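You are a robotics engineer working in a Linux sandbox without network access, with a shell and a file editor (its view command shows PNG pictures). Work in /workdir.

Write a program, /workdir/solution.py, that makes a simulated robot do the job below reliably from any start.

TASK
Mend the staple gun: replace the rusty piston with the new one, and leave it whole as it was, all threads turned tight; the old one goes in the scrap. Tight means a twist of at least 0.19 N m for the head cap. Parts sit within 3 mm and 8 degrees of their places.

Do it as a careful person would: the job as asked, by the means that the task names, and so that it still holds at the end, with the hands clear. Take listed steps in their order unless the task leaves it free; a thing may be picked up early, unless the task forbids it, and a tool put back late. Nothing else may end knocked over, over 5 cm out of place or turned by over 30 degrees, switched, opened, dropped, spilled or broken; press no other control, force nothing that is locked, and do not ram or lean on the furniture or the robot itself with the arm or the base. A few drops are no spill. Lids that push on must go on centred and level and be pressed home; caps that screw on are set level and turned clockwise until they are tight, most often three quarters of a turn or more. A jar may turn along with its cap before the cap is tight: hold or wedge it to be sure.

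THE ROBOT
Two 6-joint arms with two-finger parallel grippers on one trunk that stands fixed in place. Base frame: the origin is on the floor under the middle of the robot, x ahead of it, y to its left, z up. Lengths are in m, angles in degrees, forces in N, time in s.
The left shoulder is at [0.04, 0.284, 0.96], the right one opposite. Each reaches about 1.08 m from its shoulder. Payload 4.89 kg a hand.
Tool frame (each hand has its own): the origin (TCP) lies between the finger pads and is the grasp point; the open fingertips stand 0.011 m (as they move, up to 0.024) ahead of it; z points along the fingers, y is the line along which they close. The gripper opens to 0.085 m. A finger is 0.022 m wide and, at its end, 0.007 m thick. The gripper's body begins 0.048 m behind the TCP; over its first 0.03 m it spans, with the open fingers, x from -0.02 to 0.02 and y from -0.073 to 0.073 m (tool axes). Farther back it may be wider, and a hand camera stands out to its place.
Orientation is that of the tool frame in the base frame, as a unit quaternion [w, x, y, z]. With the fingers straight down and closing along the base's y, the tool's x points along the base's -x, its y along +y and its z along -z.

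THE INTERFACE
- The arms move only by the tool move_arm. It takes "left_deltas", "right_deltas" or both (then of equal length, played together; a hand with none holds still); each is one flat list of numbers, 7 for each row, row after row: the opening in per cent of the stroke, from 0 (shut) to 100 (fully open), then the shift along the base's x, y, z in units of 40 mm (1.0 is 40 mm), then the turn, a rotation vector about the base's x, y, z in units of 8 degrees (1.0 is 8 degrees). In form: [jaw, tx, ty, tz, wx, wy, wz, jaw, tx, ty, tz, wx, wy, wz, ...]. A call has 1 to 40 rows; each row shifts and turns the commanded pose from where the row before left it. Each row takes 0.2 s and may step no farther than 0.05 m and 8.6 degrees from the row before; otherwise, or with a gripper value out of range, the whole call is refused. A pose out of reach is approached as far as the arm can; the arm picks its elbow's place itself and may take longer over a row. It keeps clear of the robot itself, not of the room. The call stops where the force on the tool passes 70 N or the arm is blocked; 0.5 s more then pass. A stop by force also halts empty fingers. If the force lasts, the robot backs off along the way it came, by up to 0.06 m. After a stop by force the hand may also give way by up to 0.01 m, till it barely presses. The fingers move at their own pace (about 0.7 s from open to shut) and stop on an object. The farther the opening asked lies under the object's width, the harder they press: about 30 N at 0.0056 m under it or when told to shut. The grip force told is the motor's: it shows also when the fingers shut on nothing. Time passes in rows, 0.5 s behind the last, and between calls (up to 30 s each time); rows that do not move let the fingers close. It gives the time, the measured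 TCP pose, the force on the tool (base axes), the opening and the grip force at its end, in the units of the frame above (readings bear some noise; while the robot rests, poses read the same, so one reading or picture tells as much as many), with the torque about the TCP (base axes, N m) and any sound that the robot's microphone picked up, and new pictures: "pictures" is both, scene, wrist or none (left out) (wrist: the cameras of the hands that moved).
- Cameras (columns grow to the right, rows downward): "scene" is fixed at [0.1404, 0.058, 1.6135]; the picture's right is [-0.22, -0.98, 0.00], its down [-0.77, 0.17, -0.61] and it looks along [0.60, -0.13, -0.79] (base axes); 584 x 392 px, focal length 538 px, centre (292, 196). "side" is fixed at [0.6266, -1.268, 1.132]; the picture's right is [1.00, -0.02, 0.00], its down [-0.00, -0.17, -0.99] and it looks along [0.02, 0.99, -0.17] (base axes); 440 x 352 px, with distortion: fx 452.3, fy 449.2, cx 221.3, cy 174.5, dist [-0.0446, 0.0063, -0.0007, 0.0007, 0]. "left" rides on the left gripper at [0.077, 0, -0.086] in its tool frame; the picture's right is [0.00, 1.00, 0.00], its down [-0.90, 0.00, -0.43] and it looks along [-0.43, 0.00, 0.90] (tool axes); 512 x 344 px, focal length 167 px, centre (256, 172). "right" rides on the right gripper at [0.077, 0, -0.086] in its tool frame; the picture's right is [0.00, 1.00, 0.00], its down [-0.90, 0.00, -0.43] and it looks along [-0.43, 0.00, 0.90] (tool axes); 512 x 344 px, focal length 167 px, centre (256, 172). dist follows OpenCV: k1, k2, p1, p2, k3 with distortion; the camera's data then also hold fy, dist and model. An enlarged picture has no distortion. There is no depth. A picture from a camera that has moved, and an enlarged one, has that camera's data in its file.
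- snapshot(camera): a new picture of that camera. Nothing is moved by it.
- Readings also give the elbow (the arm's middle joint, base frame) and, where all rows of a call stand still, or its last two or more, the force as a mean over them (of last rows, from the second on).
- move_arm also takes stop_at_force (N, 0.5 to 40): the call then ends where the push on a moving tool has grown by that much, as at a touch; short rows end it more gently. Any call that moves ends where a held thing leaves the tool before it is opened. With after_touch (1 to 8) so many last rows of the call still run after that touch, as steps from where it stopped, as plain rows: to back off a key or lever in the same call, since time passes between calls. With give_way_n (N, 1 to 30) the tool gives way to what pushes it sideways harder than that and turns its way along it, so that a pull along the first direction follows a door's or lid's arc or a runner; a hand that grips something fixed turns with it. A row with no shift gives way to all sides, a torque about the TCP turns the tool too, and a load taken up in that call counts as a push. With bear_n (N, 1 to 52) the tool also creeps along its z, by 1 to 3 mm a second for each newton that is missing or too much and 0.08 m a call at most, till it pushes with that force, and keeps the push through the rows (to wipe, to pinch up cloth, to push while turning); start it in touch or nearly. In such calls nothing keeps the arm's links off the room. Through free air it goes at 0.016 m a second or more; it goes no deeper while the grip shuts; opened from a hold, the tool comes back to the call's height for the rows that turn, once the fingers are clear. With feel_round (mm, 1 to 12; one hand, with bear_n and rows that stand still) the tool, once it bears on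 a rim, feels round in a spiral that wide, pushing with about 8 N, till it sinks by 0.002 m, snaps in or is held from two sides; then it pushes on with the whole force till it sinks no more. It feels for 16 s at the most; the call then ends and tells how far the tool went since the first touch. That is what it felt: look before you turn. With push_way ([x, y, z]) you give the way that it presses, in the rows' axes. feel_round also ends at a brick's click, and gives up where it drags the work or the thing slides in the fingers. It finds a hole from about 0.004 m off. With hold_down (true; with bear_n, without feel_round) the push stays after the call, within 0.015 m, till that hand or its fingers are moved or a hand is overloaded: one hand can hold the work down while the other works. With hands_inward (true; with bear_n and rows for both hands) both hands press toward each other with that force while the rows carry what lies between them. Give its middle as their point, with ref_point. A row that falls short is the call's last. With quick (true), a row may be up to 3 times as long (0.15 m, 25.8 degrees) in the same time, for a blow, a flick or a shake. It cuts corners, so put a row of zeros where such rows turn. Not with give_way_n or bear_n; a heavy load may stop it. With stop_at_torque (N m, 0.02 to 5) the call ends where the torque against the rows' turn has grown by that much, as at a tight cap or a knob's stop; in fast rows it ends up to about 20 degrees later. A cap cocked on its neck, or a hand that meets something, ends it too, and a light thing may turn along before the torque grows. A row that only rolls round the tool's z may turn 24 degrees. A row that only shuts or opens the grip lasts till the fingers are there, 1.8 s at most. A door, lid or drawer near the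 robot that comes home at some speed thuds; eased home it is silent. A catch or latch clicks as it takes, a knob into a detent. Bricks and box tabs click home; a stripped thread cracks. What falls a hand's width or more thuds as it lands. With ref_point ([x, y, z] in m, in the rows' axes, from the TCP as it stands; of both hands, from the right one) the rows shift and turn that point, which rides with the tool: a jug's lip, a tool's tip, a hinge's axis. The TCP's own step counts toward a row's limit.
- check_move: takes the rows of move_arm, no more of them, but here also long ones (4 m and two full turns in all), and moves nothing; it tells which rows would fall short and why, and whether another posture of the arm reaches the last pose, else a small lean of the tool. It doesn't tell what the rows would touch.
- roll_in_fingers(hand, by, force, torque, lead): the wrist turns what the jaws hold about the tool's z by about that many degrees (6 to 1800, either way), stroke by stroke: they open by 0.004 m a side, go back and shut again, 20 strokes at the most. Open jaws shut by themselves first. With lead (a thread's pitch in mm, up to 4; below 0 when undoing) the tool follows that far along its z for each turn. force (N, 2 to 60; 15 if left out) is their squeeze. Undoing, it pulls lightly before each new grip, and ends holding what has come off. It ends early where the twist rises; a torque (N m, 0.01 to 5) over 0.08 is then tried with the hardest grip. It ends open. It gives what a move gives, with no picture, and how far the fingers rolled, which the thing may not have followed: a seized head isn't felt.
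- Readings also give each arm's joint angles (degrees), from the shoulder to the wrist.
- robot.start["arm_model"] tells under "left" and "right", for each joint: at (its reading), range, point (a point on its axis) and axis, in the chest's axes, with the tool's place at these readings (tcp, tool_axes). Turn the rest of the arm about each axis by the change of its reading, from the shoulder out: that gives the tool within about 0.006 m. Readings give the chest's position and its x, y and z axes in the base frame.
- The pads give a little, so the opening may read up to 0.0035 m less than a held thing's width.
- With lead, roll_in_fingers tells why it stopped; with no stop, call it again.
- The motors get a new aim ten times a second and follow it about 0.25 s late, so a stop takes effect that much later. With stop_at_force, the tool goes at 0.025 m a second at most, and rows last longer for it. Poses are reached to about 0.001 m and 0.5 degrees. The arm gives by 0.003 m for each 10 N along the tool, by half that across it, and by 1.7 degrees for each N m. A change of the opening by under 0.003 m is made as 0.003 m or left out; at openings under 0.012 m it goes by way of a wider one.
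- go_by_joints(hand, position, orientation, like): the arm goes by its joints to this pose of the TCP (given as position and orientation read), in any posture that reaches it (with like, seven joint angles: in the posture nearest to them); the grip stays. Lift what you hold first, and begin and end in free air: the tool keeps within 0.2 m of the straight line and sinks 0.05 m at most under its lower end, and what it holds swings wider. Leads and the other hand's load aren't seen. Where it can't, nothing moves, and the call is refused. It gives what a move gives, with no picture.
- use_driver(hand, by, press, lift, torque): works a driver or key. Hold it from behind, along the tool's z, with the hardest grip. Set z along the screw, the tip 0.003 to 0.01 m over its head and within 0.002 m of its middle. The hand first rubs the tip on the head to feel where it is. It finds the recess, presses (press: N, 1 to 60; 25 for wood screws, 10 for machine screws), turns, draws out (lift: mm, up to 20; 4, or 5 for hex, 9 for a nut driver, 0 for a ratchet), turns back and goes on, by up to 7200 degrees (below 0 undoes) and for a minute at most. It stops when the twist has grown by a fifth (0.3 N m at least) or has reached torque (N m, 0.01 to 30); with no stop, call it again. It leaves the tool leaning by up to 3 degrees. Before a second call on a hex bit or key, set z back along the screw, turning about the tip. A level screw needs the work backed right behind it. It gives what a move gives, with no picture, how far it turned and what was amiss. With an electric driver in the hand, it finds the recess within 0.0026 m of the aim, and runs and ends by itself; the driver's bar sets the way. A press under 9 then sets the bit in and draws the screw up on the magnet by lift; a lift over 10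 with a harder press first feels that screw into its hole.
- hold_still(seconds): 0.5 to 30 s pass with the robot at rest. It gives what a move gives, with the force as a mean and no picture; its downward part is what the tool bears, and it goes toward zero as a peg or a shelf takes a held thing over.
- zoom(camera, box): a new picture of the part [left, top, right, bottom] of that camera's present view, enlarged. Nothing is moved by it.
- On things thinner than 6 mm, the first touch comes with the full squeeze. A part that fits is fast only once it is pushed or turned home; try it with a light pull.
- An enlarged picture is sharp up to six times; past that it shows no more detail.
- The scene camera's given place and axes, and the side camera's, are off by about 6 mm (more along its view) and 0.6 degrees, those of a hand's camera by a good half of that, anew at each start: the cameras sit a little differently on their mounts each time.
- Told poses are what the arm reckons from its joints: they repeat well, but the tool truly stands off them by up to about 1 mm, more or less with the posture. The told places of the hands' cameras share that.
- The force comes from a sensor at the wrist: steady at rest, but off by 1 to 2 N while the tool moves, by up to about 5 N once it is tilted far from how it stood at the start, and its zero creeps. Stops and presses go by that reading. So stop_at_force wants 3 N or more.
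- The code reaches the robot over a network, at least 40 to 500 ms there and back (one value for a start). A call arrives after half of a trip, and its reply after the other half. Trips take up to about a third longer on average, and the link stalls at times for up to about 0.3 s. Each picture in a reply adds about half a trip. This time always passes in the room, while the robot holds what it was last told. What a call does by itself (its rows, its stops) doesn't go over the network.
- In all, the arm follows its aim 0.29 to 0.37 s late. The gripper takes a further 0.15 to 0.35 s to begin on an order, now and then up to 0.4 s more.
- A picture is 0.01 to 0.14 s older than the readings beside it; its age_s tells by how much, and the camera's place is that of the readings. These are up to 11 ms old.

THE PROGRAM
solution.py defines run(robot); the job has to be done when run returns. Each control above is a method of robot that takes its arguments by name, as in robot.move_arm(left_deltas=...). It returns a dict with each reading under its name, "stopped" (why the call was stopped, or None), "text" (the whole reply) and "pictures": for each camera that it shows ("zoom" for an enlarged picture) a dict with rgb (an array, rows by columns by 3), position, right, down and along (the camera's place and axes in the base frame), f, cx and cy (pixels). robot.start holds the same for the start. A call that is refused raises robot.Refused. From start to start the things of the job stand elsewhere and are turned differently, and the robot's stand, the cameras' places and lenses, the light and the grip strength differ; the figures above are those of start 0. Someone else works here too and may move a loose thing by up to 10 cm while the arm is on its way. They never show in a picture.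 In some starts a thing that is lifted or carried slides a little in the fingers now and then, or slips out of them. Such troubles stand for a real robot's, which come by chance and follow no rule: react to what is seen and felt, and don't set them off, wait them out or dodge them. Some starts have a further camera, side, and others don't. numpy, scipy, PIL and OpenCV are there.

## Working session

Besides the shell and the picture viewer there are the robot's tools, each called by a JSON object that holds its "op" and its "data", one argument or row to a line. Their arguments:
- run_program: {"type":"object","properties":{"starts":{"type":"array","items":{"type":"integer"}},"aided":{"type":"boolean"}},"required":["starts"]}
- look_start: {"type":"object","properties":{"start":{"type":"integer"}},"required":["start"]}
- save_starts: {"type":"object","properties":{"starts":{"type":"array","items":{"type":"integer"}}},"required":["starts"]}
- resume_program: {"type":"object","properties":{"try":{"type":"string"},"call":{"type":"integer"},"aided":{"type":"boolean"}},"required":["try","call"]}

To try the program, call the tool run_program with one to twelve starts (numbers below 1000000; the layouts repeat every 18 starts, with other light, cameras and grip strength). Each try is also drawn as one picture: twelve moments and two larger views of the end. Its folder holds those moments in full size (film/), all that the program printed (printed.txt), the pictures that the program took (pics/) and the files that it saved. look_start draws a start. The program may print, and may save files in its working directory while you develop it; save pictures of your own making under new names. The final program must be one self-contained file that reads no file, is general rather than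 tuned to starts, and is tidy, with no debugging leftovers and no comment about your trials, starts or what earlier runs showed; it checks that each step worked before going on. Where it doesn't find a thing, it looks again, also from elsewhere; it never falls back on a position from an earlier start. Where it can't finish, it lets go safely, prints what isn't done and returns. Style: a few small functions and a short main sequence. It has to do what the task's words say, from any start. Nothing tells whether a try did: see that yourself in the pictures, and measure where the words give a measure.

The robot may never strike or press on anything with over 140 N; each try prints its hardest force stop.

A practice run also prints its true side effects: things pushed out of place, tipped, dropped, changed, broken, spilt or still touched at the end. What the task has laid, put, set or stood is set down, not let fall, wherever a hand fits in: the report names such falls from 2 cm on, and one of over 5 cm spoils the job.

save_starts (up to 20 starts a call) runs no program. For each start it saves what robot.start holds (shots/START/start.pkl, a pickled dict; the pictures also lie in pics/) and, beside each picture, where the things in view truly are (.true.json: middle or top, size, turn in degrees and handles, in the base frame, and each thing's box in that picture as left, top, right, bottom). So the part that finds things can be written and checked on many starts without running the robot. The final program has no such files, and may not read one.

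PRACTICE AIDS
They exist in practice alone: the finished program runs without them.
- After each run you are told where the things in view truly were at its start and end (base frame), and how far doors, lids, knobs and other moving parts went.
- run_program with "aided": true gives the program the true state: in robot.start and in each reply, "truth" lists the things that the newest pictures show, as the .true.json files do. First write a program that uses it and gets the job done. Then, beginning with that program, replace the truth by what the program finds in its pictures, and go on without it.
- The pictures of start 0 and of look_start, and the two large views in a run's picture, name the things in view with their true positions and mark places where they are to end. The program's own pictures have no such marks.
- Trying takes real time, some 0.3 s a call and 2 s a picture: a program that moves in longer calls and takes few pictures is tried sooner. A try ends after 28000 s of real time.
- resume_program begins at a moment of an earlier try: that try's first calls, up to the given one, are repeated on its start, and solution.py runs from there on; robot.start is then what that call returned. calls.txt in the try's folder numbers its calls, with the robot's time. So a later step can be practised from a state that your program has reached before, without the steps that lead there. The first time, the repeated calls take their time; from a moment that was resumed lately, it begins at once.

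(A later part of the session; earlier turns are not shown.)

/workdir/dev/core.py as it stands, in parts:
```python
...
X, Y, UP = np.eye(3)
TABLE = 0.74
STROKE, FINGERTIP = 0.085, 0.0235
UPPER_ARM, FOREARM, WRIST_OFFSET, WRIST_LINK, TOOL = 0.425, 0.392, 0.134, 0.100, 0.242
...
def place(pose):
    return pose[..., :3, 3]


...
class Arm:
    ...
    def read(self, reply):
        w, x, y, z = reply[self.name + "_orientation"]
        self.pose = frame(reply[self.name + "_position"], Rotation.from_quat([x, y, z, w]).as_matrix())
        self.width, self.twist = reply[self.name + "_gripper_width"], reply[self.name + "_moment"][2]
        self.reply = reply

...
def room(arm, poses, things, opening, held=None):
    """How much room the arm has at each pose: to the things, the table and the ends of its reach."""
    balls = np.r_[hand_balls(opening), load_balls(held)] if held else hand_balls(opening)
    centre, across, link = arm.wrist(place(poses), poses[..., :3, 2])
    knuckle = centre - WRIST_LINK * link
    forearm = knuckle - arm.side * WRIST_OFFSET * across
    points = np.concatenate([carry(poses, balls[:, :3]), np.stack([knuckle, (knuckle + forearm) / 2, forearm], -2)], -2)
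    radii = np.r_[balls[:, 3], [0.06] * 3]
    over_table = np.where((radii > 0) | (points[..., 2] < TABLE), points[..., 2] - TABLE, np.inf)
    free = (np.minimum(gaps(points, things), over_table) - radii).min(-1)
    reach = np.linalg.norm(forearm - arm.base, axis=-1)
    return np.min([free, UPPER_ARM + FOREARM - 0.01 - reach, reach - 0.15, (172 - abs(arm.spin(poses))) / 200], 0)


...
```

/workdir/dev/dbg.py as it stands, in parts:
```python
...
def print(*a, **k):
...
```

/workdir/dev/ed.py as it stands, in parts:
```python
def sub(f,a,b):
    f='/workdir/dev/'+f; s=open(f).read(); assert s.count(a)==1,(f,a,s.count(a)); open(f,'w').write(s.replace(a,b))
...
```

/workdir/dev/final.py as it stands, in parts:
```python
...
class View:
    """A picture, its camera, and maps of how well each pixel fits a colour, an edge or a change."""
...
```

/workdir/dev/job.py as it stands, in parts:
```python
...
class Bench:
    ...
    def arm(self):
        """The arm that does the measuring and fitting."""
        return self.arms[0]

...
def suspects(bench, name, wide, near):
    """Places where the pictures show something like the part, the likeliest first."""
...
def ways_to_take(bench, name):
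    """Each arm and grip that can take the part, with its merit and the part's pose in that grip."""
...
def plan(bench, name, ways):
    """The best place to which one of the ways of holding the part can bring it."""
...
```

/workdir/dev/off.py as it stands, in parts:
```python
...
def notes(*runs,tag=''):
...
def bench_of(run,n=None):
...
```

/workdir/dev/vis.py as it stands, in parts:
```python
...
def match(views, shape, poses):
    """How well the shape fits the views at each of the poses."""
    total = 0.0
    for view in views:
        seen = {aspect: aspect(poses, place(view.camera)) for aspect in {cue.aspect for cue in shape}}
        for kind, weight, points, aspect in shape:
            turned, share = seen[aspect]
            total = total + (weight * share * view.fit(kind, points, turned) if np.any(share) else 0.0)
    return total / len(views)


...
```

```bash
cd /workdir && sed -n 1,420p dev/job.py
```

```text
# ---------------------------------------------------------------- the parts

# seat: height over the table in the whole gun; reach: how far along the part the fingertips may go;
# entry: from how far over its seat it is felt in; rests: heights and tilts in which it lies still.
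Part = namedtuple("Part", "radius seat reach entry opening squeeze rests")
PISTON = Part(0.014, 0.144, -0.0075, 0.085, 0.03, 0.0, [(0.0139, 83)])
PARTS = {
    "cap": Part(0.026, 0.167, 0.0145, 0.03, 0.07, 0.034, [(0.025, 0), (0.026, 90), (0.025, 180)]),
    "valve": Part(0.017, 0.160, 0.008, 0.02, 0.051, 0.026, [(0.01, 0), (0.017, 90), (0.0164, 154)]),
    "spring": Part(0.008, 0.178, 0.0068, 0.012, 0.03, 0.008, [(0.008, 0), (0.008, 90)]),
    "rusty piston": PISTON,
    "new piston": PISTON,
}
Looks = namedtuple("Looks", "upright lying held from_afar size")
LOOKS = {
    "cap": Looks(CAP, CAP, CAP, glimpse("grey", 0.018), 0.035),
    "valve": Looks(VALVE, VALVE, VALVE, glimpse("red", 0.01), 0.025),
    "spring": Looks(SPRING, SPRING, SPRING, glimpse("metal", 0.003), 0.02),
    "rusty piston": Looks(RUSTY_UPRIGHT, RUSTY_LYING, RUSTY_HELD, glimpse("rust", 0.006), 0.08),
    "new piston": Looks(NEW_UPRIGHT, NEW_LYING, NEW_HELD, glimpse("blue", 0.006), 0.08),
}
FIXTURES = {"leaflet": (LEAFLET, 0.02), "tray": (TRAY, 0.01), "holder": (HOLDER, 0.005)}
LEAST_SCORE, PITCH, CAP_UNSCREWED = 0.5, 0.0015, 0.0045


def resting(height, degrees):
    """A part that lies so high and so tilted, with its x axis on top."""
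    return frame(height * UP, turn(Y, 180 - degrees) @ turn(UP, 180))


def shape_of(name, pose):
    return LOOKS[name].upright if tilt(pose) < 45 else LOOKS[name].lying


def grip_on(name, lean=0.0):
    """The tool's pose in the part's frame: leaning from its axis, and as deep as the table allows."""
    part, axes = PARTS[name], turn(Y, -lean)
    sine, cosine = axes[2, 0], axes[2, 2]
    across = max(-0.008 * sine, 0.011 * abs(cosine) + 0.001 - part.radius) if lean % 180 else 0.0
    along = (part.reach - 0.011 * sine) * np.sign(cosine)
    return frame([across, 0, along] - FINGERTIP * axes[:, 2], axes)


def grips_on(name):
    grips = [grip_on(name, lean) for lean in (0, *range(24, 160, 7), 180)]
    if "piston" in name:
        on_blade = [0.001, 0, 0.04], [0.0034, 0, 0.06]
        grips = grips[:10] + [shifted(grip_on(name, lean), shift) for lean in (75, 83) for shift in on_blade]
    return grips + [grip @ frame([0, 0, 0], turn(UP, 180)) for grip in grips]


# ---------------------------------------------------------------- the bench

class Bench:
    """The arms, and what is known of the things on the table."""

    def __init__(self, robot):
        self.robot, self.arms = robot, [Arm(robot, "left"), Arm(robot, "right")]
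        self.things = {"stand": frame(robot.start["chest position"])}
        self.centre = self.first_views = self.views = None
        self.scrapped = self.closed = False

    @property
    def arm(self):
        """The arm that does the measuring and fitting."""
        return self.arms[0]

    def pose(self, name):
        if name not in self.things:
            raise Trouble(f"the {name} is not to be seen")
        return self.things[name]

    def without(self, name):
        return {other: pose for other, pose in self.things.items() if other != name}

    def seat(self, name):
        """Where the part sits in the whole gun."""
        return swivelled(self.things["gun"] @ frame(PARTS[name].seat * UP, DOWNWARD), 90)

    def holder_seat(self):
        return self.pose("holder") @ frame(0.082 * UP, DOWNWARD)

    def is_at(self, name, pose, tolerance=0.004):
        return name in self.things and apart(self.things[name], pose) < tolerance

    def in_gun(self, name):
        return "gun" in self.things and self.is_at(name, self.seat(name), 0.05)

    def tray_margin(self, pistons):
        """How far a piston that lies in each of the poses is inside the tray's walls."""
        ends = carry(inv(self.pose("tray")) @ pistons, lattice(0, 0, [-0.02, 0, 0.078]))
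        return ([0.07, 0.055] - abs(ends[..., :2]) - [[0.007], [0.014], [0.004]]).min((-2, -1))

    def in_tray(self, name):
        return bool({name, "tray"} <= set(self.things) and self.tray_margin(self.things[name]) > -0.007)

    def floor(self, point):
        """The point under this one on the table, the tray's floor or the gun's plate."""
        for name, middle, half, height in (("tray", 0, [0.072, 0.057], 0.004), ("gun", 0.0735, [0.1135, 0.044], 0.008)):
            if name in self.things and (abs(towards(self.things[name], point) - middle * X)[:2] < half).all():
                return np.r_[point[:2], place(self.things["gun"])[2] + height]
        return np.r_[point[:2], place(self.things["gun"])[2]]


def best_of(arm, poses, rooms, costs=0.0):
    """The merit and the index of the pose with enough room and the least cost."""
    costs = costs + 2e-5 * abs(arm.spin(poses) - arm.spin(arm.aim))
    merits = np.where(rooms < LEAST_ROOM, -np.inf, np.minimum(rooms, 0.03) - costs)
    return merits.max(), merits.argmax()


def park(bench, arm):
    home = arm.pose_at(arm.base + [0.32, -0.14 * arm.side, 0.24])
    if apart(arm.pose, home) > 0.01:
        travel(arm, home, bench.things)


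def make_way_for(bench, arm):
    park(bench, bench.arms[arm is bench.arm])


# ---------------------------------------------------------------- getting ready

def find_gun(bench):
    """Find the gun roughly, and give the work to the nearer arm."""
    pictures = bench.robot.start["pictures"]
    for sideways in (0.0, 0.2, -0.1):
        if sideways:
            for arm in bench.arms:
                arm.glide(arm.pose_at(arm.base + [0.45, -sideways * arm.side, 0.24]))
            pictures = {name: bench.robot.snapshot(camera=name)["pictures"][name] for name in ("scene", "left", "right")}
        views = [View(pictures[name]) for name in ("scene", "left", "right")]
        gun, score = candidates(views, GUN, frame([0.65, 0, TABLE]), 0.7, 0.008, ALL_ROUND)[0]
        if score > 0.65:
            bench.things["gun"], bench.centre = gun, place(gun)
            bench.arms.sort(key=lambda arm: np.linalg.norm(arm.base - place(gun)))
            return
    raise Trouble("the staple gun is not to be seen")


def overview(bench, centre):
    """Wide and enlarged pictures of the table round the centre, from three places high above it."""
    arm, wide, near = bench.arm, [], []
    make_way_for(bench, arm)
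    outward = unit((centre - arm.base) * [1, 1, 0])
    middle = arm.base + np.clip((centre - arm.base) @ outward - 0.05, 0.35, 0.7) * outward
    for sideways in (-0.14, 0.0, 0.14):
        travel(arm, arm.pose_at(np.r_[middle[:2], TABLE + 0.43] + sideways * np.cross(UP, outward)), bench.things)
        wide.append(arm.look(centre, 1.0))
        near.append(arm.look(centre, 0.24))
    return wide, near


def height_by_touch(bench, point):
    """The height of a top face near the point, felt with the shut fingers."""
    arm = bench.arm
    above = frame(point + (FINGERTIP + 0.02) * UP, arm.aim[:3, :3])
    travel(arm, above, bench.things)
    arm.set_jaw(0.0)
    arm.glide(shifted(above, -0.01 * UP))
    met = arm.touches(shifted(above, -0.027 * UP), step=0.0006)
    height = place(arm.pose)[2] - FINGERTIP
    arm.glide(above)
    arm.set_jaw(STROKE)
    if not met:
        raise Trouble("the fingers did not meet the head cap")
    return height


def calibrate(bench):
    """Find the camera's true mounting and the gun's axis from views of the cap and a touch on it."""
    arm, cap, cameras, seen = bench.arm, bench.seat("cap"), [], []
    across = np.cross(UP, unit((place(cap) - arm.base) * [1, 1, 0]))
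    for sideways, height, spin in ((0.05, 0.115, 0), (-0.05, 0.115, 0), (0, 0.07, 0), (0, 0.07, -120), (0, 0.07, 120)):
        arm.glide(arm.pose_at(place(cap) + sideways * across + height * UP, spin))
        view = arm.look(place(cap) + 0.025 * UP, 0.04)
        found, score = refine([view], CAP[1:3], cap, [0.016, 0.016, 0.008, 0, 0, 0], [0.001, 0.001, 0.004, 0, 0, 0])
        if score > LEAST_SCORE:
            cameras.append(view.told)
            seen.append(inv(view.camera) @ shifted(found, 0.025 * UP))
    if len(seen) < 4:
        raise Trouble("the head cap is not to be seen")
    centre = place(np.array(cameras) @ seen).mean(0)
    top = height_by_touch(bench, np.r_[centre[:2], place(cap)[2] + 0.025])

    def misses(x):
        errors = place(np.array(cameras) @ mounting(x[:6]) @ seen) - np.r_[x[6:], top]
        return np.r_[errors.ravel() / 0.00015, x[:3] / 0.004, x[3:6] / 0.007]

    fit = optimize.least_squares(misses, np.r_[np.zeros(6), centre[:2]], x_scale=0.001).x
    arm.mount = fit[:6]
    bench.things["gun"] = frame(np.r_[fit[6:], top - 0.025 - PARTS["cap"].seat], bench.things["gun"][:3, :3])


def table_tint(views, centre):
    colours = np.concatenate([view.sample(view.log, centre + square(0.18, 0.01)) for view in views])
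    tints = colours[:, :2] - colours[:, 1:]
    return np.median(tints[np.argsort(tints[:, 0])][int(0.55 * len(tints)):int(0.85 * len(tints))], 0)


def get_ready(bench):
    """Learn the table's colour, the camera's mounting and the gun's pose; gives the first pictures."""
    find_gun(bench)
    arm, things = bench.arm, bench.things
    wide, near = overview(bench, bench.centre)
    arm.tint = table_tint(wide, bench.centre)
    for view in wide:
        view.adjust(arm.mount, arm.tint)
    things["gun"] = candidates(wide, GUN, things["gun"], 0.05, 0.005, ALL_ROUND)[0][0]
    calibrate(bench)
    for view in wide + near:
        view.adjust(arm.mount, arm.tint)
    things["gun"] = refine(wide, GUN, things["gun"], [0, 0, 0, 0, 0, 6], [0, 0, 0, 0, 0, 1])[0]
    things.update({name: bench.seat(name) for name in ("cap", "valve", "rusty piston")})
    bench.first_views = wide
    return wide, near


# ---------------------------------------------------------------- finding things

def close_ups(bench, point, half):
    """Two pictures of the point, from either side and as near and steep as can be; none if it is out of reach."""
    arm, stands = bench.arm, lattice([0, 20, 40], np.arange(0.16, 0.37, 0.04))
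    poses = combined(frame(point) @ TURNS, frame([0, 0, 0], turn(Y, 180 - stands[:, 0])) @ frame(-stands[:, 1:] * UP))
    pairs = np.array([poses @ frame([-0.077, sideways, 0]) for sideways in (-0.06, 0.06)])
    rooms = room(arm, pairs, bench.things, arm.jaw, arm.held).min(0) - 0.01
    merit, index = best_of(arm, pairs[0], rooms, np.tile(stands @ [0.001, 0.1], len(TURNS)))
    views = []
    for pose in pairs[:, index] if merit > -np.inf else ():
        travel(arm, pose, bench.things)
        views.append(arm.look(point, half))
    return views


def fits_on_floor(bench, name, views, point):
    """The best fit of the part near the point, for each way that it can rest."""
    for height, degrees in PARTS[name].rests:
        guess = shifted(resting(height, degrees), bench.floor(point))
        shape, headings, swing = shape_of(name, guess), np.arange(0, 360, 5), 4
        if degrees % 180 == 0:
            headings, swing = [0.0], 0
        pose = candidates(views[:1], shape, guess, max(0.025, 0.7 * LOOKS[name].size), 0.0016, headings, 1)[0][0]
        level = frame(bench.floor(place(pose)) + height * UP, pose[:3, :3])
        yield refine(views, shape, level, [0.003, 0.003, 0, 0, 0, swing], [0.001, 0.001, 0, 0, 0, 2])
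        if "piston" in name:
            yield fit_propped(views, shape, pose)


def fit_propped(views, shape, pose):
    """The fit of a piston with an end on something: on the same line of sight, but higher and tipped."""
    ray = unit(place(views[0].camera) - place(pose))
    across = unit(np.cross(ray, pose[:3, 2]))
    pose = shifted(pose, 0.009 * ray)
    pivot = frame(place(pose), np.stack([np.cross(across, ray), across, ray], 1))
    pose, score = refine(views, shape, pose, [0.0015, 0.0015, 0.015, 0, 32, 10], [0.0015, 0.0015, 0.003, 0, 4, 2], pivot)
    return pose, score - 0.1


def find_near(bench, name, guess):
    """Look for the part at a seat or on the floor near the guess; True if it is there."""
    views = close_ups(bench, place(guess), 0.035 + LOOKS[name].size)
    if not views:
        return False
    if place(guess)[2] > TABLE + 0.06 or name == "spring" and place(guess)[2] > TABLE + 0.024:
        fits = [refine(views, LOOKS[name].upright, guess, [0.003, 0.003, 0.015, 0, 0, 0], [0.001] * 6)]
    else:
        fits = fits_on_floor(bench, name, views, place(guess))
    pose, score = max(fits, key=lambda fit: fit[1])
    if score > LEAST_SCORE:
        bench.things[name] = pose
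    return score > LEAST_SCORE


def distinct(poses, distance):
    return [pose for i, pose in enumerate(poses) if all(apart(pose, other) > distance for other in poses[:i])]


def usual_places(bench, name, last):
    """Where the part is if it was left alone or has fallen straight back."""
    poses = [last[name]] if name in last else []
    if name == "spring":
        if "valve" in bench.things and tilt(bench.things["valve"]) < 10:
            poses.append(shifted(bench.things["valve"], 0.018 * UP))
    elif name != "new piston" or not bench.in_gun("rusty piston"):
        poses.append(bench.seat(name))
    if name == "new piston" and "holder" in last:
        poses.append(bench.holder_seat())
    return distinct(poses, 0.01)


def suspects(bench, name, wide, near):
    """Places where the pictures show something like the part, the likeliest first."""
    level, found = shifted(resting(*PARTS[name].rests[0]), place(bench.things["gun"])), []
    for views in (wide, *zip(wide)):
        found += candidates(views, LOOKS[name].from_afar, level, 0.6, 0.003, count=3)
    for view in near if "piston" in name else ():
        found += candidates([view], LOOKS[name].lying, level, 0.5, 0.002, np.arange(0, 360, 6), 1)
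    others = bench.without("gun")
    found = [pose for pose, score in sorted(found, key=lambda pair: -pair[1]) if score > 0.25]
    yield from distinct([pose for pose in found if gaps(place(pose), others) > 0], 0.015)[:5]


def open_to_view(bench, name):
    """Whether the part is still needed, and neither in a hand nor covered by another in the gun."""
    if any(arm.held and arm.held.name == name for arm in bench.arms) or name == "rusty piston" and bench.scrapped:
        return False
    if name == "spring":
        return not (bench.in_gun("cap") and bench.in_gun("valve") or bench.arm.held and bench.arm.held.name == "valve")
    return not (bench.in_gun(name) and any(bench.in_gun(cover) for cover in ("cap", "valve") if cover != name != "cap"))


def take_stock(bench, pictures=None):
    """Find all things anew; for those that are missing, look again from elsewhere."""
    last, missing = dict(bench.things), [*FIXTURES, *PARTS]
    for along in (0.0, -0.25, 0.3):
        wide, near = pictures or overview(bench, bench.centre + along * bench.things["gun"][:3, 0])
        if not along:
            bench.views = wide
            for view, earlier in zip(wide, bench.first_views):
                view.earlier = earlier
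        for name in list(missing):
            if name in FIXTURES:
                shape, step = FIXTURES[name]
                pose, score = candidates(wide, shape, bench.things["gun"], 0.6, step, ALL_ROUND)[0]
                if score > 0.4:
                    bench.things[name] = pose
                    missing.remove(name)
            elif not open_to_view(bench, name):
                missing.remove(name)
            else:
                bench.things.pop(name, None)
                guesses = chain([] if along else usual_places(bench, name, last), suspects(bench, name, wide, near))
                if any(find_near(bench, name, guess) for guess in guesses):
                    missing.remove(name)
        pictures = None
        if not missing:
            break
    if "valve" in bench.things and bench.is_at("spring", shifted(bench.things["valve"], 0.018 * UP)):
        del bench.things["spring"]
    bench.scrapped |= bench.in_tray("rusty piston")


def confirm(arm, name, shape, pose, half, span=0.008):
    """The thing's pose as seen from where the hand stands, which must be near the given one."""
    swing = 6 if 45 < tilt(pose) < 170 else 0
    middle = place(pose) + 0.078 * UP if name == "holder" else place(pose)
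    pose, score = refine([arm.look(middle, half)], shape, pose, [span, span, 0, 0, 0, swing], [span / 8] * 5 + [1.5])
    if score < 0.9 * LEAST_SCORE:
        raise Trouble(f"the {name} is not where it was expected")
    return pose


def confirm_part(arm, name, pose, span=0.008):
    half = 0.052 if "piston" in name and tilt(pose) > 45 else 0.032
    return confirm(arm, name, shape_of(name, pose), pose, half + span, span)


def check_grip(arm):
    """Measure how the held part has slid and swung in the fingers, and how a blade is turned."""
    name, pose, from_above = arm.held.name, arm.pose @ inv(arm.held.grip), arm.held.grip[2, 2] > 0.95
    along, across = pose[:3, 2], unit(np.cross(arm.pose[:3, 1], pose[:3, 2]))
    pivot = frame(place(pose) + (PARTS[name].reach - 0.006) * along, np.stack([across, np.cross(along, across), along], 1))
    if "piston" not in name:
        views = [arm.look(place(pose), 0.045)]
        pose, score = refine(views, LOOKS[name].held, pose, [0, 0.001, 0.01, 0, 12, 0], [0, 0.0005, 0.001, 0, 3, 0], pivot)
    else:
        views, shape = [arm.look(place(pose) + 0.025 * along, 0.04 if from_above else 0.065)], LOOKS[name].held
        pose = refine(views, shape, pose, [0, 0.001, 0.008, 2.5, 16, 0], [0, 0.0005, 0.001, 0.5, 1, 0], pivot)[0]
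        rolled, score = refine(views, shape, pose, [0.0005, 0.0005, 0.002, 2.5, 2.5, 90], [0.0005] * 2 + [0.002, 0.5, 0.5, 10], pose)
        if from_above:
            pose = refine(views, TIP, rolled, [0, 0, 0.003, 0, 0, 16], [0, 0, 0.0003, 0, 0, 2], rolled)[0]
    if score < LEAST_SCORE:
        raise Trouble(f"the {name} is not to be seen in the fingers")
    arm.held = arm.held._replace(grip=inv(pose) @ arm.pose)


# ---------------------------------------------------------------- choosing grips and places

def bare_spots(bench, radius, count=30):
    """Places on the table near the gun with nothing round them, and how little each is liked."""
    gun, step = bench.things["gun"], 0.005
    spots = place(gun) + square(0.45, step).reshape(181, 181, 3)
    bare = np.max([view.sample(view.map("table"), spots) for view in bench.views], 0) > 0.5
    clear = step * ndimage.distance_transform_edt(np.pad(ndimage.median_filter(bare, 2), 1))[1:-1, 1:-1]
    spots = spots[::4, ::4].reshape(-1, 3)
    free = np.minimum(clear[::4, ::4].ravel() + 0.01, gaps(spots, bench.things))
    costs = 0.1 * apart(frame(spots), gun) - 0.4 * np.minimum(free, radius + 0.06) + (free < radius + 0.01)
    best = np.argsort(costs)[:count]
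    return spots[best], costs[best] - costs.min()


def places_for(bench, name):
    """Where the part may be put away, best first: a kind of place, its poses and their costs."""
    rests = [shifted(resting(*rest), -0.029 * X * ("piston" in name)) for rest in PARTS[name].rests]
    next_arm = bench.arm
    if name == "new piston":
        yield "holder", bench.holder_seat() @ TURNS, 0.0
    if name == "rusty piston":
        floor = bench.pose("tray") @ frame(lattice(ticks(0.03, 0.01), ticks(0.02, 0.005), 0.004))
        poses = combined(floor, TURNS, rests[0] @ ROLLS)
        margins, next_arm = bench.tray_margin(poses), min(bench.arms, key=lambda arm: apart(frame(arm.base), floor[0]))
        yield "tray", poses[margins > 0.005], -np.minimum(margins[margins > 0.005], 0.016)
    spots, costs = bare_spots(bench, 0.05 if "piston" in name else 0.03)
    for rest in rests:
        poses = combined(frame(spots), TURNS) @ rest
        later = headroom(next_arm, poses @ grip_on(name, 0.55 * tilt(rest)), bench.without(name), PARTS[name].opening)
        yield "table", poses, np.repeat(costs, len(TURNS)) - np.minimum(later, 0.04) + (later < LEAST_ROOM)


def best_end(bench, arm, name, poses, grip, costs=0.0):
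    """The merit of holding the part with this grip at the best of the poses, and that pose."""
    tools = poses @ grip
    camera_under, sideways, lean = (tools[:, 2, 0] < 0) & (tilt(poses) > 45), abs(tools[:, 2, 1]), 1 + tools[:, 2, 2]
    usable = (tilt(tools) < 66) & (sideways < 0.3)
    if not usable.any():
        return -np.inf, None
    costs = (costs + 0.02 * lean + 0.06 * sideways + 0.004 * camera_under)[usable]
    merit, index = best_of(arm, tools[usable], headroom(arm, tools[usable], bench.without(name), PARTS[name].opening), costs)
```

```bash
cd /workdir && sed -n '421,$p' dev/job.py; cat dev/dbg.py dev/faults.py dev/off.py
```

```text
    return merit, poses[usable][index]


def ways_to_take(bench, name):
    """Each arm and grip that can take the part, with its merit and the part's pose in that grip."""
    pose = bench.pose(name)
    if min(tilt(pose), 180 - tilt(pose)) < 10:
        poses = swivelled(pose, ALL_ROUND)
    else:
        poses = side(pose, place(pose) + UP)[0] @ ROLLS
    ways = [(*best_end(bench, arm, name, poses, grip, 0.03 * (arm is not bench.arm)), arm, grip)
            for arm in bench.arms for grip in grips_on(name)]
    return [way for way in ways if way[0] > -np.inf]


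Plan = namedtuple("Plan", "merit arm source grip kind target is_final")


def plan(bench, name, ways):
    """The best place to which one of the ways of holding the part can bring it."""
    for rank, (kind, targets, costs) in enumerate(places_for(bench, name)):
        plans = []
        for merit, source, arm, grip in ways:
            if kind != "holder" or arm is bench.arm and grip[0, 0] > -0.3 or grip[2, 2] > 0.95:
                later, target = best_end(bench, arm, name, targets, grip, costs)
                plans += [Plan(merit + later, arm, source, grip, kind, target, rank == 0)] * bool(later > -np.inf)
        if plans:
            return max(plans, key=lambda entry: entry.merit)
    raise Trouble(f"there is no room to move the {name}")


# ---------------------------------------------------------------- taking and putting

def close_on(arm, name):
    arm.set_jaw(PARTS[name].squeeze)
    if not PARTS[name].squeeze + 0.001 < arm.width < (0.014 if "piston" in name else 2 * PARTS[name].radius) + 0.003:
        raise Trouble(f"the fingers did not close on the {name}")


def take(bench, arm, name, source, grip):
    """Go over the part, make sure of its place, and close the fingers on it."""
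    make_way_for(bench, arm)
    arm.set_jaw(PARTS[name].opening)
    travel(arm, shifted(source @ grip, 0.035 * UP), bench.things)
    if arm is bench.arm and unit(place(arm.camera(arm.pose)) - place(source))[2] > 0.6:
        source = confirm_part(arm, name, source)
        arm.glide(shifted(source @ grip, 0.03 * UP))
    tool = source @ grip
    if arm.touches(tool, step=0.004, force=6):
        if place(arm.pose)[2] > place(tool)[2] + 0.002:
            raise Trouble(f"the fingers met something beside the {name}")
        arm.glide(shifted(arm.aim, 0.001 * UP))
    close_on(arm, name)
    source = shifted(source, tool[:3, 1] * (tool[:3, 1] @ (place(arm.pose) - place(tool))))
    del bench.things[name]
    arm.held = Held(name, inv(source) @ arm.pose, arm.width)


def take_from_above(bench, name, spin=0.0):
    """Take an upright part from above; a piston with the flat of its blade towards the camera."""
    arm, pose, grip = bench.arm, bench.pose(name), grip_on(name)
    if "piston" in name:
        poses, grip = swivelled(pose, np.array([0, 180])), grip @ frame([0, 0, 0], turn(UP, 90))
    else:
        poses = swivelled(pose, ALL_ROUND)
    merit, source = best_end(bench, arm, name, poses, grip, 1e-4 * abs(arm.spin(poses @ grip) - spin))
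    if merit == -np.inf:
        raise Trouble(f"there is no room to take the {name} from above")
    take(bench, arm, name, source, grip)


def let_go(bench, arm, pose):
    name, arm.held = arm.held.name, None
    bench.things[name] = pose
    arm.set_jaw(PARTS[name].opening)
    arm.glide(shifted(arm.aim, 0.035 * UP))


def set_down(bench, arm, target, height=0.018):
    """Lower the held part from the height till it rests, and let it go."""
    name, tool = arm.held.name, target @ arm.held.grip
    travel(arm, shifted(tool, height * UP), bench.things)
    if not arm.touches(shifted(tool, -0.008 * UP), step=0.001):
        raise Trouble(f"the {name} met nothing to rest on")
    let_go(bench, arm, shifted(target, (place(arm.pose) - place(tool)) * [1, 1, 0]))


def scrap(bench, arm, target):
    """Lay the rusty piston into the tray, and see that it lies there."""
    name, tray = arm.held.name, bench.pose("tray")
    travel(arm, shifted(target @ arm.held.grip, 0.045 * UP), bench.things)
    if apart(confirm(arm, "tray", TRAY, tray, 0.14, 0.024), tray) > 0.015:
        raise Trouble("the tray is not where it was expected")
    if arm is bench.arm:
        check_grip(arm)
    set_down(bench, arm, target, 0.035)
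    bench.things[name] = confirm_part(arm, name, bench.things[name], 0.024)
    bench.scrapped = bench.in_tray(name)
    if not bench.scrapped:
        raise Trouble(f"the {name} does not lie in the tray")


def feel_in(arm, tool, height, radius):
    """Feel down from the height to the tool's pose, and where a rim is met, round about; gives the height left."""
    for offset in np.r_[circle(0, 0, 1), circle(radius, 0, 6)]:
        arm.glide(shifted(tool, offset + (height + 0.003) * UP))
        if not arm.touches(shifted(tool, offset - 0.006 * UP), step=0.002):
            raise Trouble(f"the {arm.held.name} met nothing to rest on")
        height = place(arm.pose)[2] - place(tool)[2]
        if height < 0.002:
            break
    return height


def insert(bench, seat, in_holder=False):
    """Put the held part into the seat; where it stays blocked, measure again, search wider and turn it a little."""
    arm, name = bench.arm, bench.arm.held.name
    entry = PARTS[name].entry
    for radius, swing in ((0.0013, 0), (0.0022, 0), (0.0013, 7), (0.0013, -7)):
        travel(arm, shifted(seat @ arm.held.grip, (entry + 0.012) * UP), bench.things)
        check_grip(arm)
        if in_holder:
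            bench.things["holder"] = confirm(arm, "holder", HOLE, bench.pose("holder"), 0.04)
            seat = frame(place(bench.holder_seat()), seat[:3, :3])
        elif "piston" in name:
            if abs(arm.held.grip[1, 0]) < 0.6:
                raise Trouble("the blade stands askew in the fingers")
            seats = swivelled(seat, np.array([0, 180]))
            seat = seats[abs(arm.spin(seats @ arm.held.grip)).argmin()]
        tool = swivelled(seat, swing) @ arm.held.grip
        arm.glide(shifted(tool, (entry + 0.008) * UP))
        if feel_in(arm, tool, entry, radius) < 0.005:
            return let_go(bench, arm, seat)
        arm.glide(shifted(arm.aim, (place(tool)[2] + entry - place(arm.aim)[2]) * UP))
    raise Trouble(f"the {name} does not go in")


def deliver(bench, chosen):
    if chosen.kind == "holder":
        insert(bench, chosen.target, in_holder=True)
    elif chosen.kind == "tray":
        scrap(bench, chosen.arm, chosen.target)
    else:
        set_down(bench, chosen.arm, chosen.target)


def put_held_away(bench, arm):
    deliver(bench, plan(bench, arm.held.name, [(0.0, None, arm, arm.held.grip)]))


def put_away(bench, name):
    """Bring the part to the best of its places, by way of the others where no one grip will do."""
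    for _ in range(4):
        chosen = plan(bench, name, ways_to_take(bench, name))
        take(bench, chosen.arm, name, chosen.source, chosen.grip)
        deliver(bench, chosen)
        if chosen.is_final:
            return
    raise Trouble(f"the {name} cannot be brought to its place")


# ---------------------------------------------------------------- the cap's thread

def stroke(arm, point, spin, roll=20, **options):
    """Turn the tool to the spin about the upright line through the point, following the thread."""
    rise = PITCH * (arm.spin(arm.aim) - spin) / 360 * UP
    return arm.follow(arm.line(arm.aim, arm.pose_at(point + rise, spin), roll=roll), **options)


def grip_cap_anew(arm, point, spin):
    arm.set_jaw(PARTS["cap"].opening)
    arm.glide(arm.pose_at(point, spin))
    close_on(arm, "cap")


def take_cap_off(bench):
    """Turn the cap back till it can be lifted, and set it aside."""
    arm = bench.arm
    take_from_above(bench, "cap", 150)
    held, arm.held, point = arm.held, None, np.r_[place(bench.seat("cap"))[:2], place(arm.pose)[2]]
    bench.things["cap"] = arm.pose @ inv(held.grip)
    for _ in range(8):
        if not stroke(arm, point, -150):
            raise Trouble("the cap does not turn")
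        point = np.r_[point[:2], place(arm.aim)[2]]
        if not arm.touches(shifted(arm.aim, 0.005 * UP), step=0.0005, force=5):
            del bench.things["cap"]
            arm.held = held
            return put_held_away(bench, arm)
        grip_cap_anew(arm, point, 150)
    raise Trouble("the cap does not come off")


def tighten_cap(bench):
    """Screw the cap down till the twist is enough, and feel that it is as low as it was."""
    arm, seat = bench.arm, bench.seat("cap")
    take_from_above(bench, "cap", -150)
    held, arm.held = arm.held, None
    bench.things["cap"] = arm.pose @ inv(held.grip)
    for _ in range(8):
        if not stroke(arm, np.r_[place(seat)[:2], place(arm.aim)[2]], 150, roll=15, bear_n=5, stop_at_torque=0.1):
            break
        arm.aim = shifted(arm.aim, (place(arm.pose) - place(arm.aim)) * UP)
        grip_cap_anew(arm, np.r_[place(seat)[:2], place(arm.pose)[2]], -150)
    for _ in range(20):
        if arm.twist > 0.27:
            break
        if arm.spin(arm.aim) > 165:
            grip_cap_anew(arm, place(arm.aim), 120)
        stroke(arm, place(arm.aim), arm.spin(arm.aim) + 3)
    tight, arm.held = arm.twist > 0.27, held
    let_go(bench, arm, seat)
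    if not tight or abs(height_by_touch(bench, place(seat) + 0.025 * UP) - 0.025 - place(seat)[2]) > 0.0015:
        raise Trouble("the cap is not screwed down tight")


# ---------------------------------------------------------------- the job

def fit(bench, name):
    """Stand the part up if need be, put it into the gun from above, and see that it sits there."""
    arm, seat = bench.arm, shifted(bench.seat(name), CAP_UNSCREWED * UP * (name == "cap"))
    if tilt(bench.pose(name)) > 10 or best_end(bench, arm, name, swivelled(bench.pose(name), ALL_ROUND), grip_on(name))[0] == -np.inf:
        put_away(bench, name)
    take_from_above(bench, name)
    seats = swivelled(seat, np.array([0, 180]) if "piston" in name else ALL_ROUND)
    insert(bench, seats[abs(arm.spin(seats @ arm.held.grip) - arm.spin(arm.aim) / 2).argmin()])
    if apart(confirm_part(arm, name, bench.things[name]), seat) > 0.003:
        raise Trouble(f"the {name} does not sit right")


def check_spring(bench):
    arm, seat = bench.arm, bench.seat("spring")
    travel(arm, arm.pose_at(place(seat) + 0.045 * UP, arm.spin(arm.aim)), bench.things)
    if apart(confirm_part(arm, "spring", seat), seat) > 0.003:
        raise Trouble("the spring does not sit right")


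def take_apart(bench):
    if bench.in_gun("cap"):
        take_cap_off(bench)
    if bench.in_gun("rusty piston"):
        if bench.in_gun("valve"):
            put_away(bench, "valve")
        put_away(bench, "rusty piston")


def put_together(bench):
    for name in ("new piston", "valve"):
        if not bench.is_at(name, bench.seat(name)):
            fit(bench, name)
    if "spring" in bench.things:
        fit(bench, "spring")
        del bench.things["spring"]
    check_spring(bench)
    fit(bench, "cap")
    tighten_cap(bench)
    bench.closed = True


def mend(bench):
    """Do what is still to be done."""
    if not bench.closed:
        if not (bench.in_gun("new piston") or bench.is_at("new piston", bench.holder_seat(), 0.01)):
            put_away(bench, "new piston")
        take_apart(bench)
        put_together(bench)
    if not bench.scrapped:
        put_away(bench, "rusty piston")


def back_off(bench):
    """Lift both hands clear of the things, and open those that hold nothing."""
    for arm in bench.arms:
        arm.aim = arm.pose
        if not arm.held:
            arm.set_jaw(min(STROKE, max(arm.jaw, arm.width + 0.012)))
        if place(arm.pose)[2] < TABLE + 0.3:
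            arm.follow(arm.line(arm.aim, shifted(arm.aim, 0.1 * UP), 0.02))
            arm.aim = arm.pose
        if not arm.held:
            arm.set_jaw(STROKE)


def free_hands(bench):
    for arm in bench.arms:
        if arm.held:
            make_way_for(bench, arm)
            put_held_away(bench, arm)


def survey(bench):
    take_stock(bench, None if bench.first_views else get_ready(bench))


def lower_and_let_go(bench):
    """Put what a hand still holds straight down on whatever is under it."""
    for arm in bench.arms:
        if arm.held:
            arm.touches(shifted(arm.aim, (TABLE - place(arm.aim)[2]) * UP), step=0.004)
            let_go(bench, arm, arm.pose @ inv(arm.held.grip))


def withdraw(bench):
    back_off(bench)
    for arm in bench.arms:
        park(bench, arm)


def give_up(bench):
    attempt(bench, back_off, free_hands)
    attempt(bench, lower_and_let_go)
    undone = [] if bench.scrapped else ["the rusty piston is not in the scrap"]
    undone += [f"the {name} is not in the gun" for name in ("new piston", "valve", "cap") if not bench.in_gun(name)]
    undone += [] if bench.closed else ["the cap is not screwed tight"]
    print("Not done:", "; ".join(undone))


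def attempt(bench, *steps):
    """Take the steps in turn; gives what went wrong, or None."""
    try:
        for step in steps:
            step(bench)
    except (Trouble, bench.robot.Refused) as trouble:
        print("Trouble:", trouble)
        return str(trouble)


def run(robot):
    bench, troubles = Bench(robot), []
    while trouble := attempt(bench, back_off, survey, free_hands, mend):
        troubles.append(trouble)
        if troubles.count(trouble) > 4 or len(troubles) > 14:
            give_up(bench)
            break
    attempt(bench, withdraw)


# ---- development wrapper
import pickle, time, traceback, os
_notes = []
_state = {"n": 0, "truth": {}, "pics": [], "carry": {}, "troubles": []}
_log = open("log.txt", "w")
np.set_printoptions(suppress=True, precision=4, linewidth=200)
FAULTS = {}
exec(open("/workdir/dev/faults.py").read())


def say(*a):
    print(f"#{_state['n']}", *a, file=_log, flush=True)


class Proxy:
    def __init__(self, robot):
        self._robot, self.start, self.Refused = robot, robot.start, robot.Refused

    def __getattr__(self, name):
        def call(**k):
            r = inject(self._robot, k) if name == "move_arm" else None
            r = r or getattr(self._robot, name)(**k)
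            _state["n"] += 1
            if "zoom" in r.get("pictures", {}):
                _state["pics"].append(r["pictures"]["zoom"])
            if name == "move_arm":
                a = "left" if "left_deltas" in k else "right"
                extra = [l.replace("the force on the tool changed by as much as was asked; the commanded pose now lies on the row's line, as far along as the tool got", "touch")[:90] for l in r["text"].split("\n") if not l.startswith(("left", "right", "time", "chest"))]
                rows = k[a + "_deltas"]
                print(f"  {_state['n']} t{r['time']:.0f} {a[0]} n{len(rows) // 7} j{rows[0]:.0f}", *(f"{x[-6:]}={v}" for x, v in k.items() if "deltas" not in x),
                      np.array(r[a + "_position"]), "F", np.array(r[a + "_wrist_force"]), "Mz", r[a + "_moment"][2], "w", r[a + "_gripper_width"],
                      "g", r[a + "_grasp_force"], *extra, file=_log, flush=True)
            for t in r.get("truth", []) or []:
                old = _state["truth"].get(t["name"])
                _state["truth"][t["name"]] = t
                if "centre" in t and (not old or old["centre"] != t["centre"]):
                    a = min(("left", "right"), key=lambda a: np.linalg.norm(np.subtract(r.get(a + "_position", [9, 9, 9]), t["centre"])))
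                    rel = ""
                    if a + "_position" in r and np.linalg.norm(np.subtract(r[a + "_position"], t["centre"])) < 0.09:
                        w, x, y, z = r[a + "_orientation"]
                        rel = np.round(Rotation.from_quat([x, y, z, w]).inv().apply(np.subtract(t["centre"], r[a + "_position"])) * 1000, 1)
                    print("     truth", t["name"], t["centre"], t["yaw"], t["tilt"], rel, file=_log)
            return r
        return call


def inject(robot, k):
    """Open the fingers for a moment on the n-th long move with a part in hand."""
    bench = _state.get("bench")
    a = "left" if "left_deltas" in k else "right"
    arm = [x for x in bench.arms if x.name == a][0]
    rows = np.reshape(k[a + "_deltas"], (-1, 7))
    way = np.cumsum(np.linalg.norm(rows[:, 1:4], axis=1)) * 0.04
    if not arm.held or len(k) > 1 or way[-1] < 0.1:
        return None
    n = _state["carry"][arm.held.name] = _state["carry"].get(arm.held.name, 0) + 1
    fault = _state["faults"].get((arm.held.name, n))
    if fault is None:
        return None
    cut = min(len(rows), 1 + int(np.searchsorted(way, fault * way[-1])))
    last = rows[cut:cut + 2] * 0.3 if cut + 2 <= len(rows) else np.zeros((2, 7))
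    last[:, 0] = min(100, 100 * (arm.held.width + 0.015) / STROKE)
    robot.move_arm(**{a + "_deltas": np.r_[rows[:cut], last].ravel().tolist()})
    r = robot.move_arm(**{a + "_deltas": [rows[0, 0], 0, 0, 0, 0, 0, 0] * 2})
    say("INJECTED", arm.held.name)
    r["stopped"] = "injected"
    return r


def wrap(name, show):
    inner = globals()[name]

    def outer(*a, **k):
        first, _state["fits"] = len(_state["pics"]), []
        result = None
        try:
            result = inner(*a, **k)
            return result
        finally:
            bench = _state["bench"]
            tag, pose = show(result, *a)
            fits = _state["fits"]
            say(name, tag, "" if pose is None else f"{place(pose)} tilt {tilt(pose):.1f}", "scores", np.round([f[1] for f in fits][-6:], 2))
            _notes.append(dict(tag=f"{name} {tag}", pose=pose, fits=fits[-6:], pictures=_state["pics"][first:], tool=bench.arm.pose, mount=bench.arm.mount,
                               tint=bench.arm.tint, things=dict(bench.things), truth=dict(_state["truth"]), n=_state["n"], args=[x for x in a if isinstance(x, np.ndarray)]))
    globals()[name] = outer


_refine = refine


def refine(*a, **k):
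    r = _refine(*a, **k)
    _state.setdefault("fits", []).append((*r, a[2]))
    return r


wrap("confirm", lambda r, arm, name, *a: (name, r))
wrap("find_near", lambda r, bench, name, guess: (f"{name} {r}", bench.things[name] if r else guess))
wrap("check_grip", lambda r, arm: (arm.held.name, arm.pose @ inv(arm.held.grip)))
wrap("overview", lambda r, *a: ("", None))
wrap("calibrate", lambda r, bench: ("", bench.things["gun"]))
_plan = plan


def plan(bench, name, ways):
    t = time.process_time()
    p = _plan(bench, name, ways)
    say("plan", name, p.arm.name, p.kind, place(p.target), "tilt %.0f lean %.0f merit %.3f ways %d cpu %.0f" % (tilt(p.target), 180 - tilt(p.grip), p.merit, len(ways), time.process_time() - t))
    return p


_run, _init, _print = run, Bench.__init__, print


def _keep(self, robot):
    _init(self, robot)
    _state["bench"] = self


Bench.__init__ = _keep


def print(*a, **k):
    if "file" not in k:
        _print(f"#{_state['n']} !!!", *a, file=_log, flush=True)
        if _state.get("bench"):
            _notes.append(dict(tag="trouble", things=dict(_state["bench"].things), n=_state["n"], pictures=[], truth=dict(_state["truth"])))
        _state["troubles"].append(f"{_state['n']} " + " ".join(map(str, a))[9:60])
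    else:
        _print(*a, **k)


def run(robot):
    t = time.process_time()
    _state["faults"] = faults_for(os.getcwd(), robot.start)
    try:
        _run(Proxy(robot))
    except Exception:
        print(traceback.format_exc(), file=_log, flush=True); _print('CRASH', traceback.format_exc().splitlines()[-1][:150])
    _print("; ".join(_state["troubles"])[:260])
    pickle.dump(_notes, open("notes.pkl", "wb"))
def faults_for(folder, start):
    k = int(folder.split("start")[-1])
    if not 1000 <= k < 5000:
        return {}
    rng = np.random.default_rng(k)
    kinds = [("new piston", 1), ("cap", 1), ("valve", 1), ("rusty piston", 1), ("new piston", 2), ("valve", 2), ("cap", 2)]
    faults = {kinds[k % 7]: round(rng.uniform(0.02, 0.9), 2)}
    say("faults", faults)
    return faults
import sys,time; sys.path.insert(0,'/workdir/dev')
from data import *
exec(open('/workdir/dev/final.py').read())
np.set_printoptions(suppress=True,precision=4,linewidth=160)
def draw(view,pts,col=(255,0,255),im=None,r=1):
    im=(np.exp(view.log)-8).clip(0,255).astype('u1').copy() if im is None else im
    for u,v in view.project(np.asarray(pts).reshape(-1,3)):
        if abs(u)<5000 and abs(v)<5000: cv2.circle(im,(int(round(u*16)),int(round(v*16))),int(r*16),col,-1,cv2.LINE_AA,4)
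    return im
def rgb(view): return (np.exp(view.log)-8).clip(0,255).astype('u1').copy()
def draw_shape(view,shape,pose,im=None,r=0.7):
    im=rgb(view) if im is None else im
    for kind,w,pts,aspect in shape:
        t,share=aspect(pose,place(view.camera))
        if share>0.3: draw(view,carry(t,pts.reshape(-1,3)),(255,0,255) if w>0 else (0,255,255),im,r)
    return im
def notes(*runs,tag=''):
    out=[]
    for r in runs:
        for d in sorted(glob.glob(f'/workdir/runs/{r}'),key=lambda s:(s.split('_start')[0],int(s.split('start')[-1]))):
            try: N=pickle.load(open(d+'/notes.pkl','rb'))
            except Exception: continue
            for n in N:
                if n['tag'].startswith(tag): n['run']=d.split('/')[-1].replace('_start',':');out.append(n)
    return out
def views(n): return [View(p,n['mount'],n['tint']) for p in n['pictures']]
def crop(view,im,pt,h=100,k=2):
    u,v=view.project(np.asarray(pt)[None])[0]
    return cv2.warpAffine(im,np.array([[k,0,k*(h-u)],[0,k,k*(h-v)]],float),(2*h*k,2*h*k),flags=cv2.INTER_CUBIC)
class Fake:
    def __init__(s,k=0): s.start=pickle.load(open(f'/workdir/shots/{k}/start.pkl','rb'))
def bench_of(run,n=None):
    N=notes(run); ov=[x for x in N if x['tag'].startswith('overview')][0]
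    x=[x for x in N if 'mount' in x and (n is None or x['n']<=n)][-1]
    b=Bench(Fake()); b.things.update(x["things"]); b.centre=place(b.things['gun'])
    b.arms.sort(key=lambda arm: np.linalg.norm(arm.base - b.centre))
    b.arm.mount,b.arm.tint,b.arm.pose,b.arm.aim=x['mount'],x['tint'],x['tool'],x['tool']
    b.views=b.first_views=[View(p,x['mount'],x['tint']) for p in ov['pictures'][::2]]
    return b
```

```bash
cd /workdir && cat dev/data.py dev/ed.py; ls runs | tail -15; free -m; nproc; cat > /tmp/mem.py <<'E'
exec(open('/workdir/dev/off.py').read())
import resource
def rss(): return resource.getrusage(resource.RUSAGE_SELF).ru_maxrss/1024
b=bench_of('027_start1001',30)
ov=[x for x in notes('027_start1001') if x['tag'].startswith('overview')][0]
V=[View(p,b.arm.mount,b.arm.tint) for p in ov['pictures']]
print(rss())
t=time.time()
print([place(p) for p in suspects(b,'new piston',V[::2],V[1::2])],time.time()-t,rss())
t=time.time()
p=plan(b,'new piston',ways_to_take(b,'new piston'));print(p.kind,time.time()-t,rss())
E
python3 /tmp/mem.py
```

```text
import pickle,glob,numpy as np,cv2
def load(pat='runs/011_start*'):
    out={}
    for d in sorted(glob.glob('/workdir/'+pat),key=lambda s:int(s.split('start')[-1])):
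        try: out[int(d.split('start')[-1])]=pickle.load(open(d+'/data.pkl','rb'))
        except FileNotFoundError: pass
    return out
def sheet(ims,cols,out='/tmp/m.png',scale=1.0,labels=None):
    ims=[np.ascontiguousarray(np.clip(i,0,255).astype('u1')) for i in ims]
    ims=[cv2.cvtColor(i,cv2.COLOR_GRAY2RGB) if i.ndim==2 else i for i in ims]
    if scale!=1: ims=[cv2.resize(i,None,fx=scale,fy=scale,interpolation=cv2.INTER_AREA if scale<1 else cv2.INTER_CUBIC) for i in ims]
    h=max(i.shape[0] for i in ims);w=max(i.shape[1] for i in ims);rows=(len(ims)+cols-1)//cols
    M=np.zeros((h*rows,w*cols,3),'u1')
    for k,i in enumerate(ims):
        if labels: cv2.putText(i,str(labels[k]),(3,14),0,0.5,(0,255,0),1)
        M[(k//cols)*h:(k//cols)*h+i.shape[0],(k%cols)*w:(k%cols)*w+i.shape[1]]=i
    cv2.imwrite(out,M[...,::-1])
def sub(f,a,b):
    f='/workdir/dev/'+f; s=open(f).read(); assert s.count(a)==1,(f,a,s.count(a)); open(f,'w').write(s.replace(a,b))
def between(f,a,b,new):
    f='/workdir/dev/'+f; s=open(f).read(); i=s.index(a); j=s.index(b,i) if b else len(s); open(f,'w').write(s[:i]+new+s[j:])
026_start60
026_start61
026_start64
027_start1001
027_start1002
027_start1003
027_start1004
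027_start1005
027_start1006
027_start1007
027_start1008
027_start1009
027_start1010
027_start1011
027_start1012
               total        used        free      shared  buff/cache   available
Mem:            3984         343        3423          13         441        3641
Swap:              0           0           0
2
150.16015625
[array([ 0.6023, -0.1283,  0.7534])] 3.6003682613372803 809.01953125Traceback (most recent call last):
  File "/tmp/mem.py", line 11, in <module>
    p=plan(b,'new piston',ways_to_take(b,'new piston'));print(p.kind,time.time()-t,rss())
                          ~~~~~~~~~~~~^^^^^^^^^^^^^^^^
  File "<string>", line 998, in ways_to_take
  File "<string>", line 644, in pose
Trouble: the new piston is not to be seen
```

```bash
cd /workdir && python3 - <<'E'
exec(open('/workdir/dev/ed.py').read())
sub('vis.py','''    """How well the shape fits the views at each of the poses."""
    total = 0.0
''','''    """How well the shape fits the views at each of the poses."""
    if len(poses) > BATCH:
        return np.concatenate([match(views, shape, poses[first:first + BATCH]) for first in range(0, len(poses), BATCH)])
    total = 0.0
''')
sub('core.py','''TABLE = 0.74
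''','''TABLE, BATCH = 0.74, 2048
''')
sub('core.py','''    """How much room the arm has at each pose: to the things, the table and the ends of its reach."""
''','''    """How much room the arm has at each pose: to the things, the table and the ends of its reach."""
    if len(poses) > BATCH:
        return np.r_[room(arm, poses[:BATCH], things, opening, held), room(arm, poses[BATCH:], things, opening, held)]
''')
E
./mk; sed -i "s/p=plan(b,'new piston',ways_to_take(b,'new piston'))/b=bench_of('027_start1001',60);print(b.things.keys());p=plan(b,'rusty piston',ways_to_take(b,'rusty piston'))/" /tmp/mem.py; python3 /tmp/mem.py; tail -5 runs/027_start1002/log.txt; cat runs/027_start1002/printed.txt | tail -5; ls runs/027_start1002
```

```text
150.25390625
[array([ 0.6023, -0.1283,  0.7534])] 2.3098487854003906 212.6015625
dict_keys(['stand', 'gun', 'valve', 'rusty piston', 'leaflet', 'tray', 'holder', 'cap'])
  26 t40 r n2 j100 [ 0.6832 -0.0377  0.9753] F [-0.1  0.  -0.1] Mz 0.0 w 0.0852 g 0.1
#26 calibrate  [ 0.6839 -0.0366  0.7416] tilt 180.0 scores [0.78 0.66 0.74 0.67 0.7 ]
  27 t44 r n6 j100 [ 0.6069 -0.0956  1.0685] F [0.1 0.1 0.4] Mz 0.01 w 0.0852 g 0.2
  29 t47 r n5 j100 [ 0.7213 -0.1264  1.0684] F [0.  0.3 0.1] Mz -0.01 w 0.0852 g 0.0
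#30 find_near cap True [ 0.6845 -0.0363  0.909 ] tilt 0.0 scores [0.78]
calls.txt
film
film.png
log.txt
pics
printed.txt
solution.pyTraceback (most recent call last):
  File "/tmp/mem.py", line 11, in <module>
    b=bench_of('027_start1001',60);print(b.things.keys());p=plan(b,'rusty piston',ways_to_take(b,'rusty piston'));print(p.kind,time.time()-t,rss())
                                                            ~~~~^^^^^^^^^^^^^^^^^^^^^^^^^^^^^^^^^^^^^^^^^^^^^^^^^
  File "<string>", line 1025, in plan
Trouble: there is no room to move the rusty piston
```

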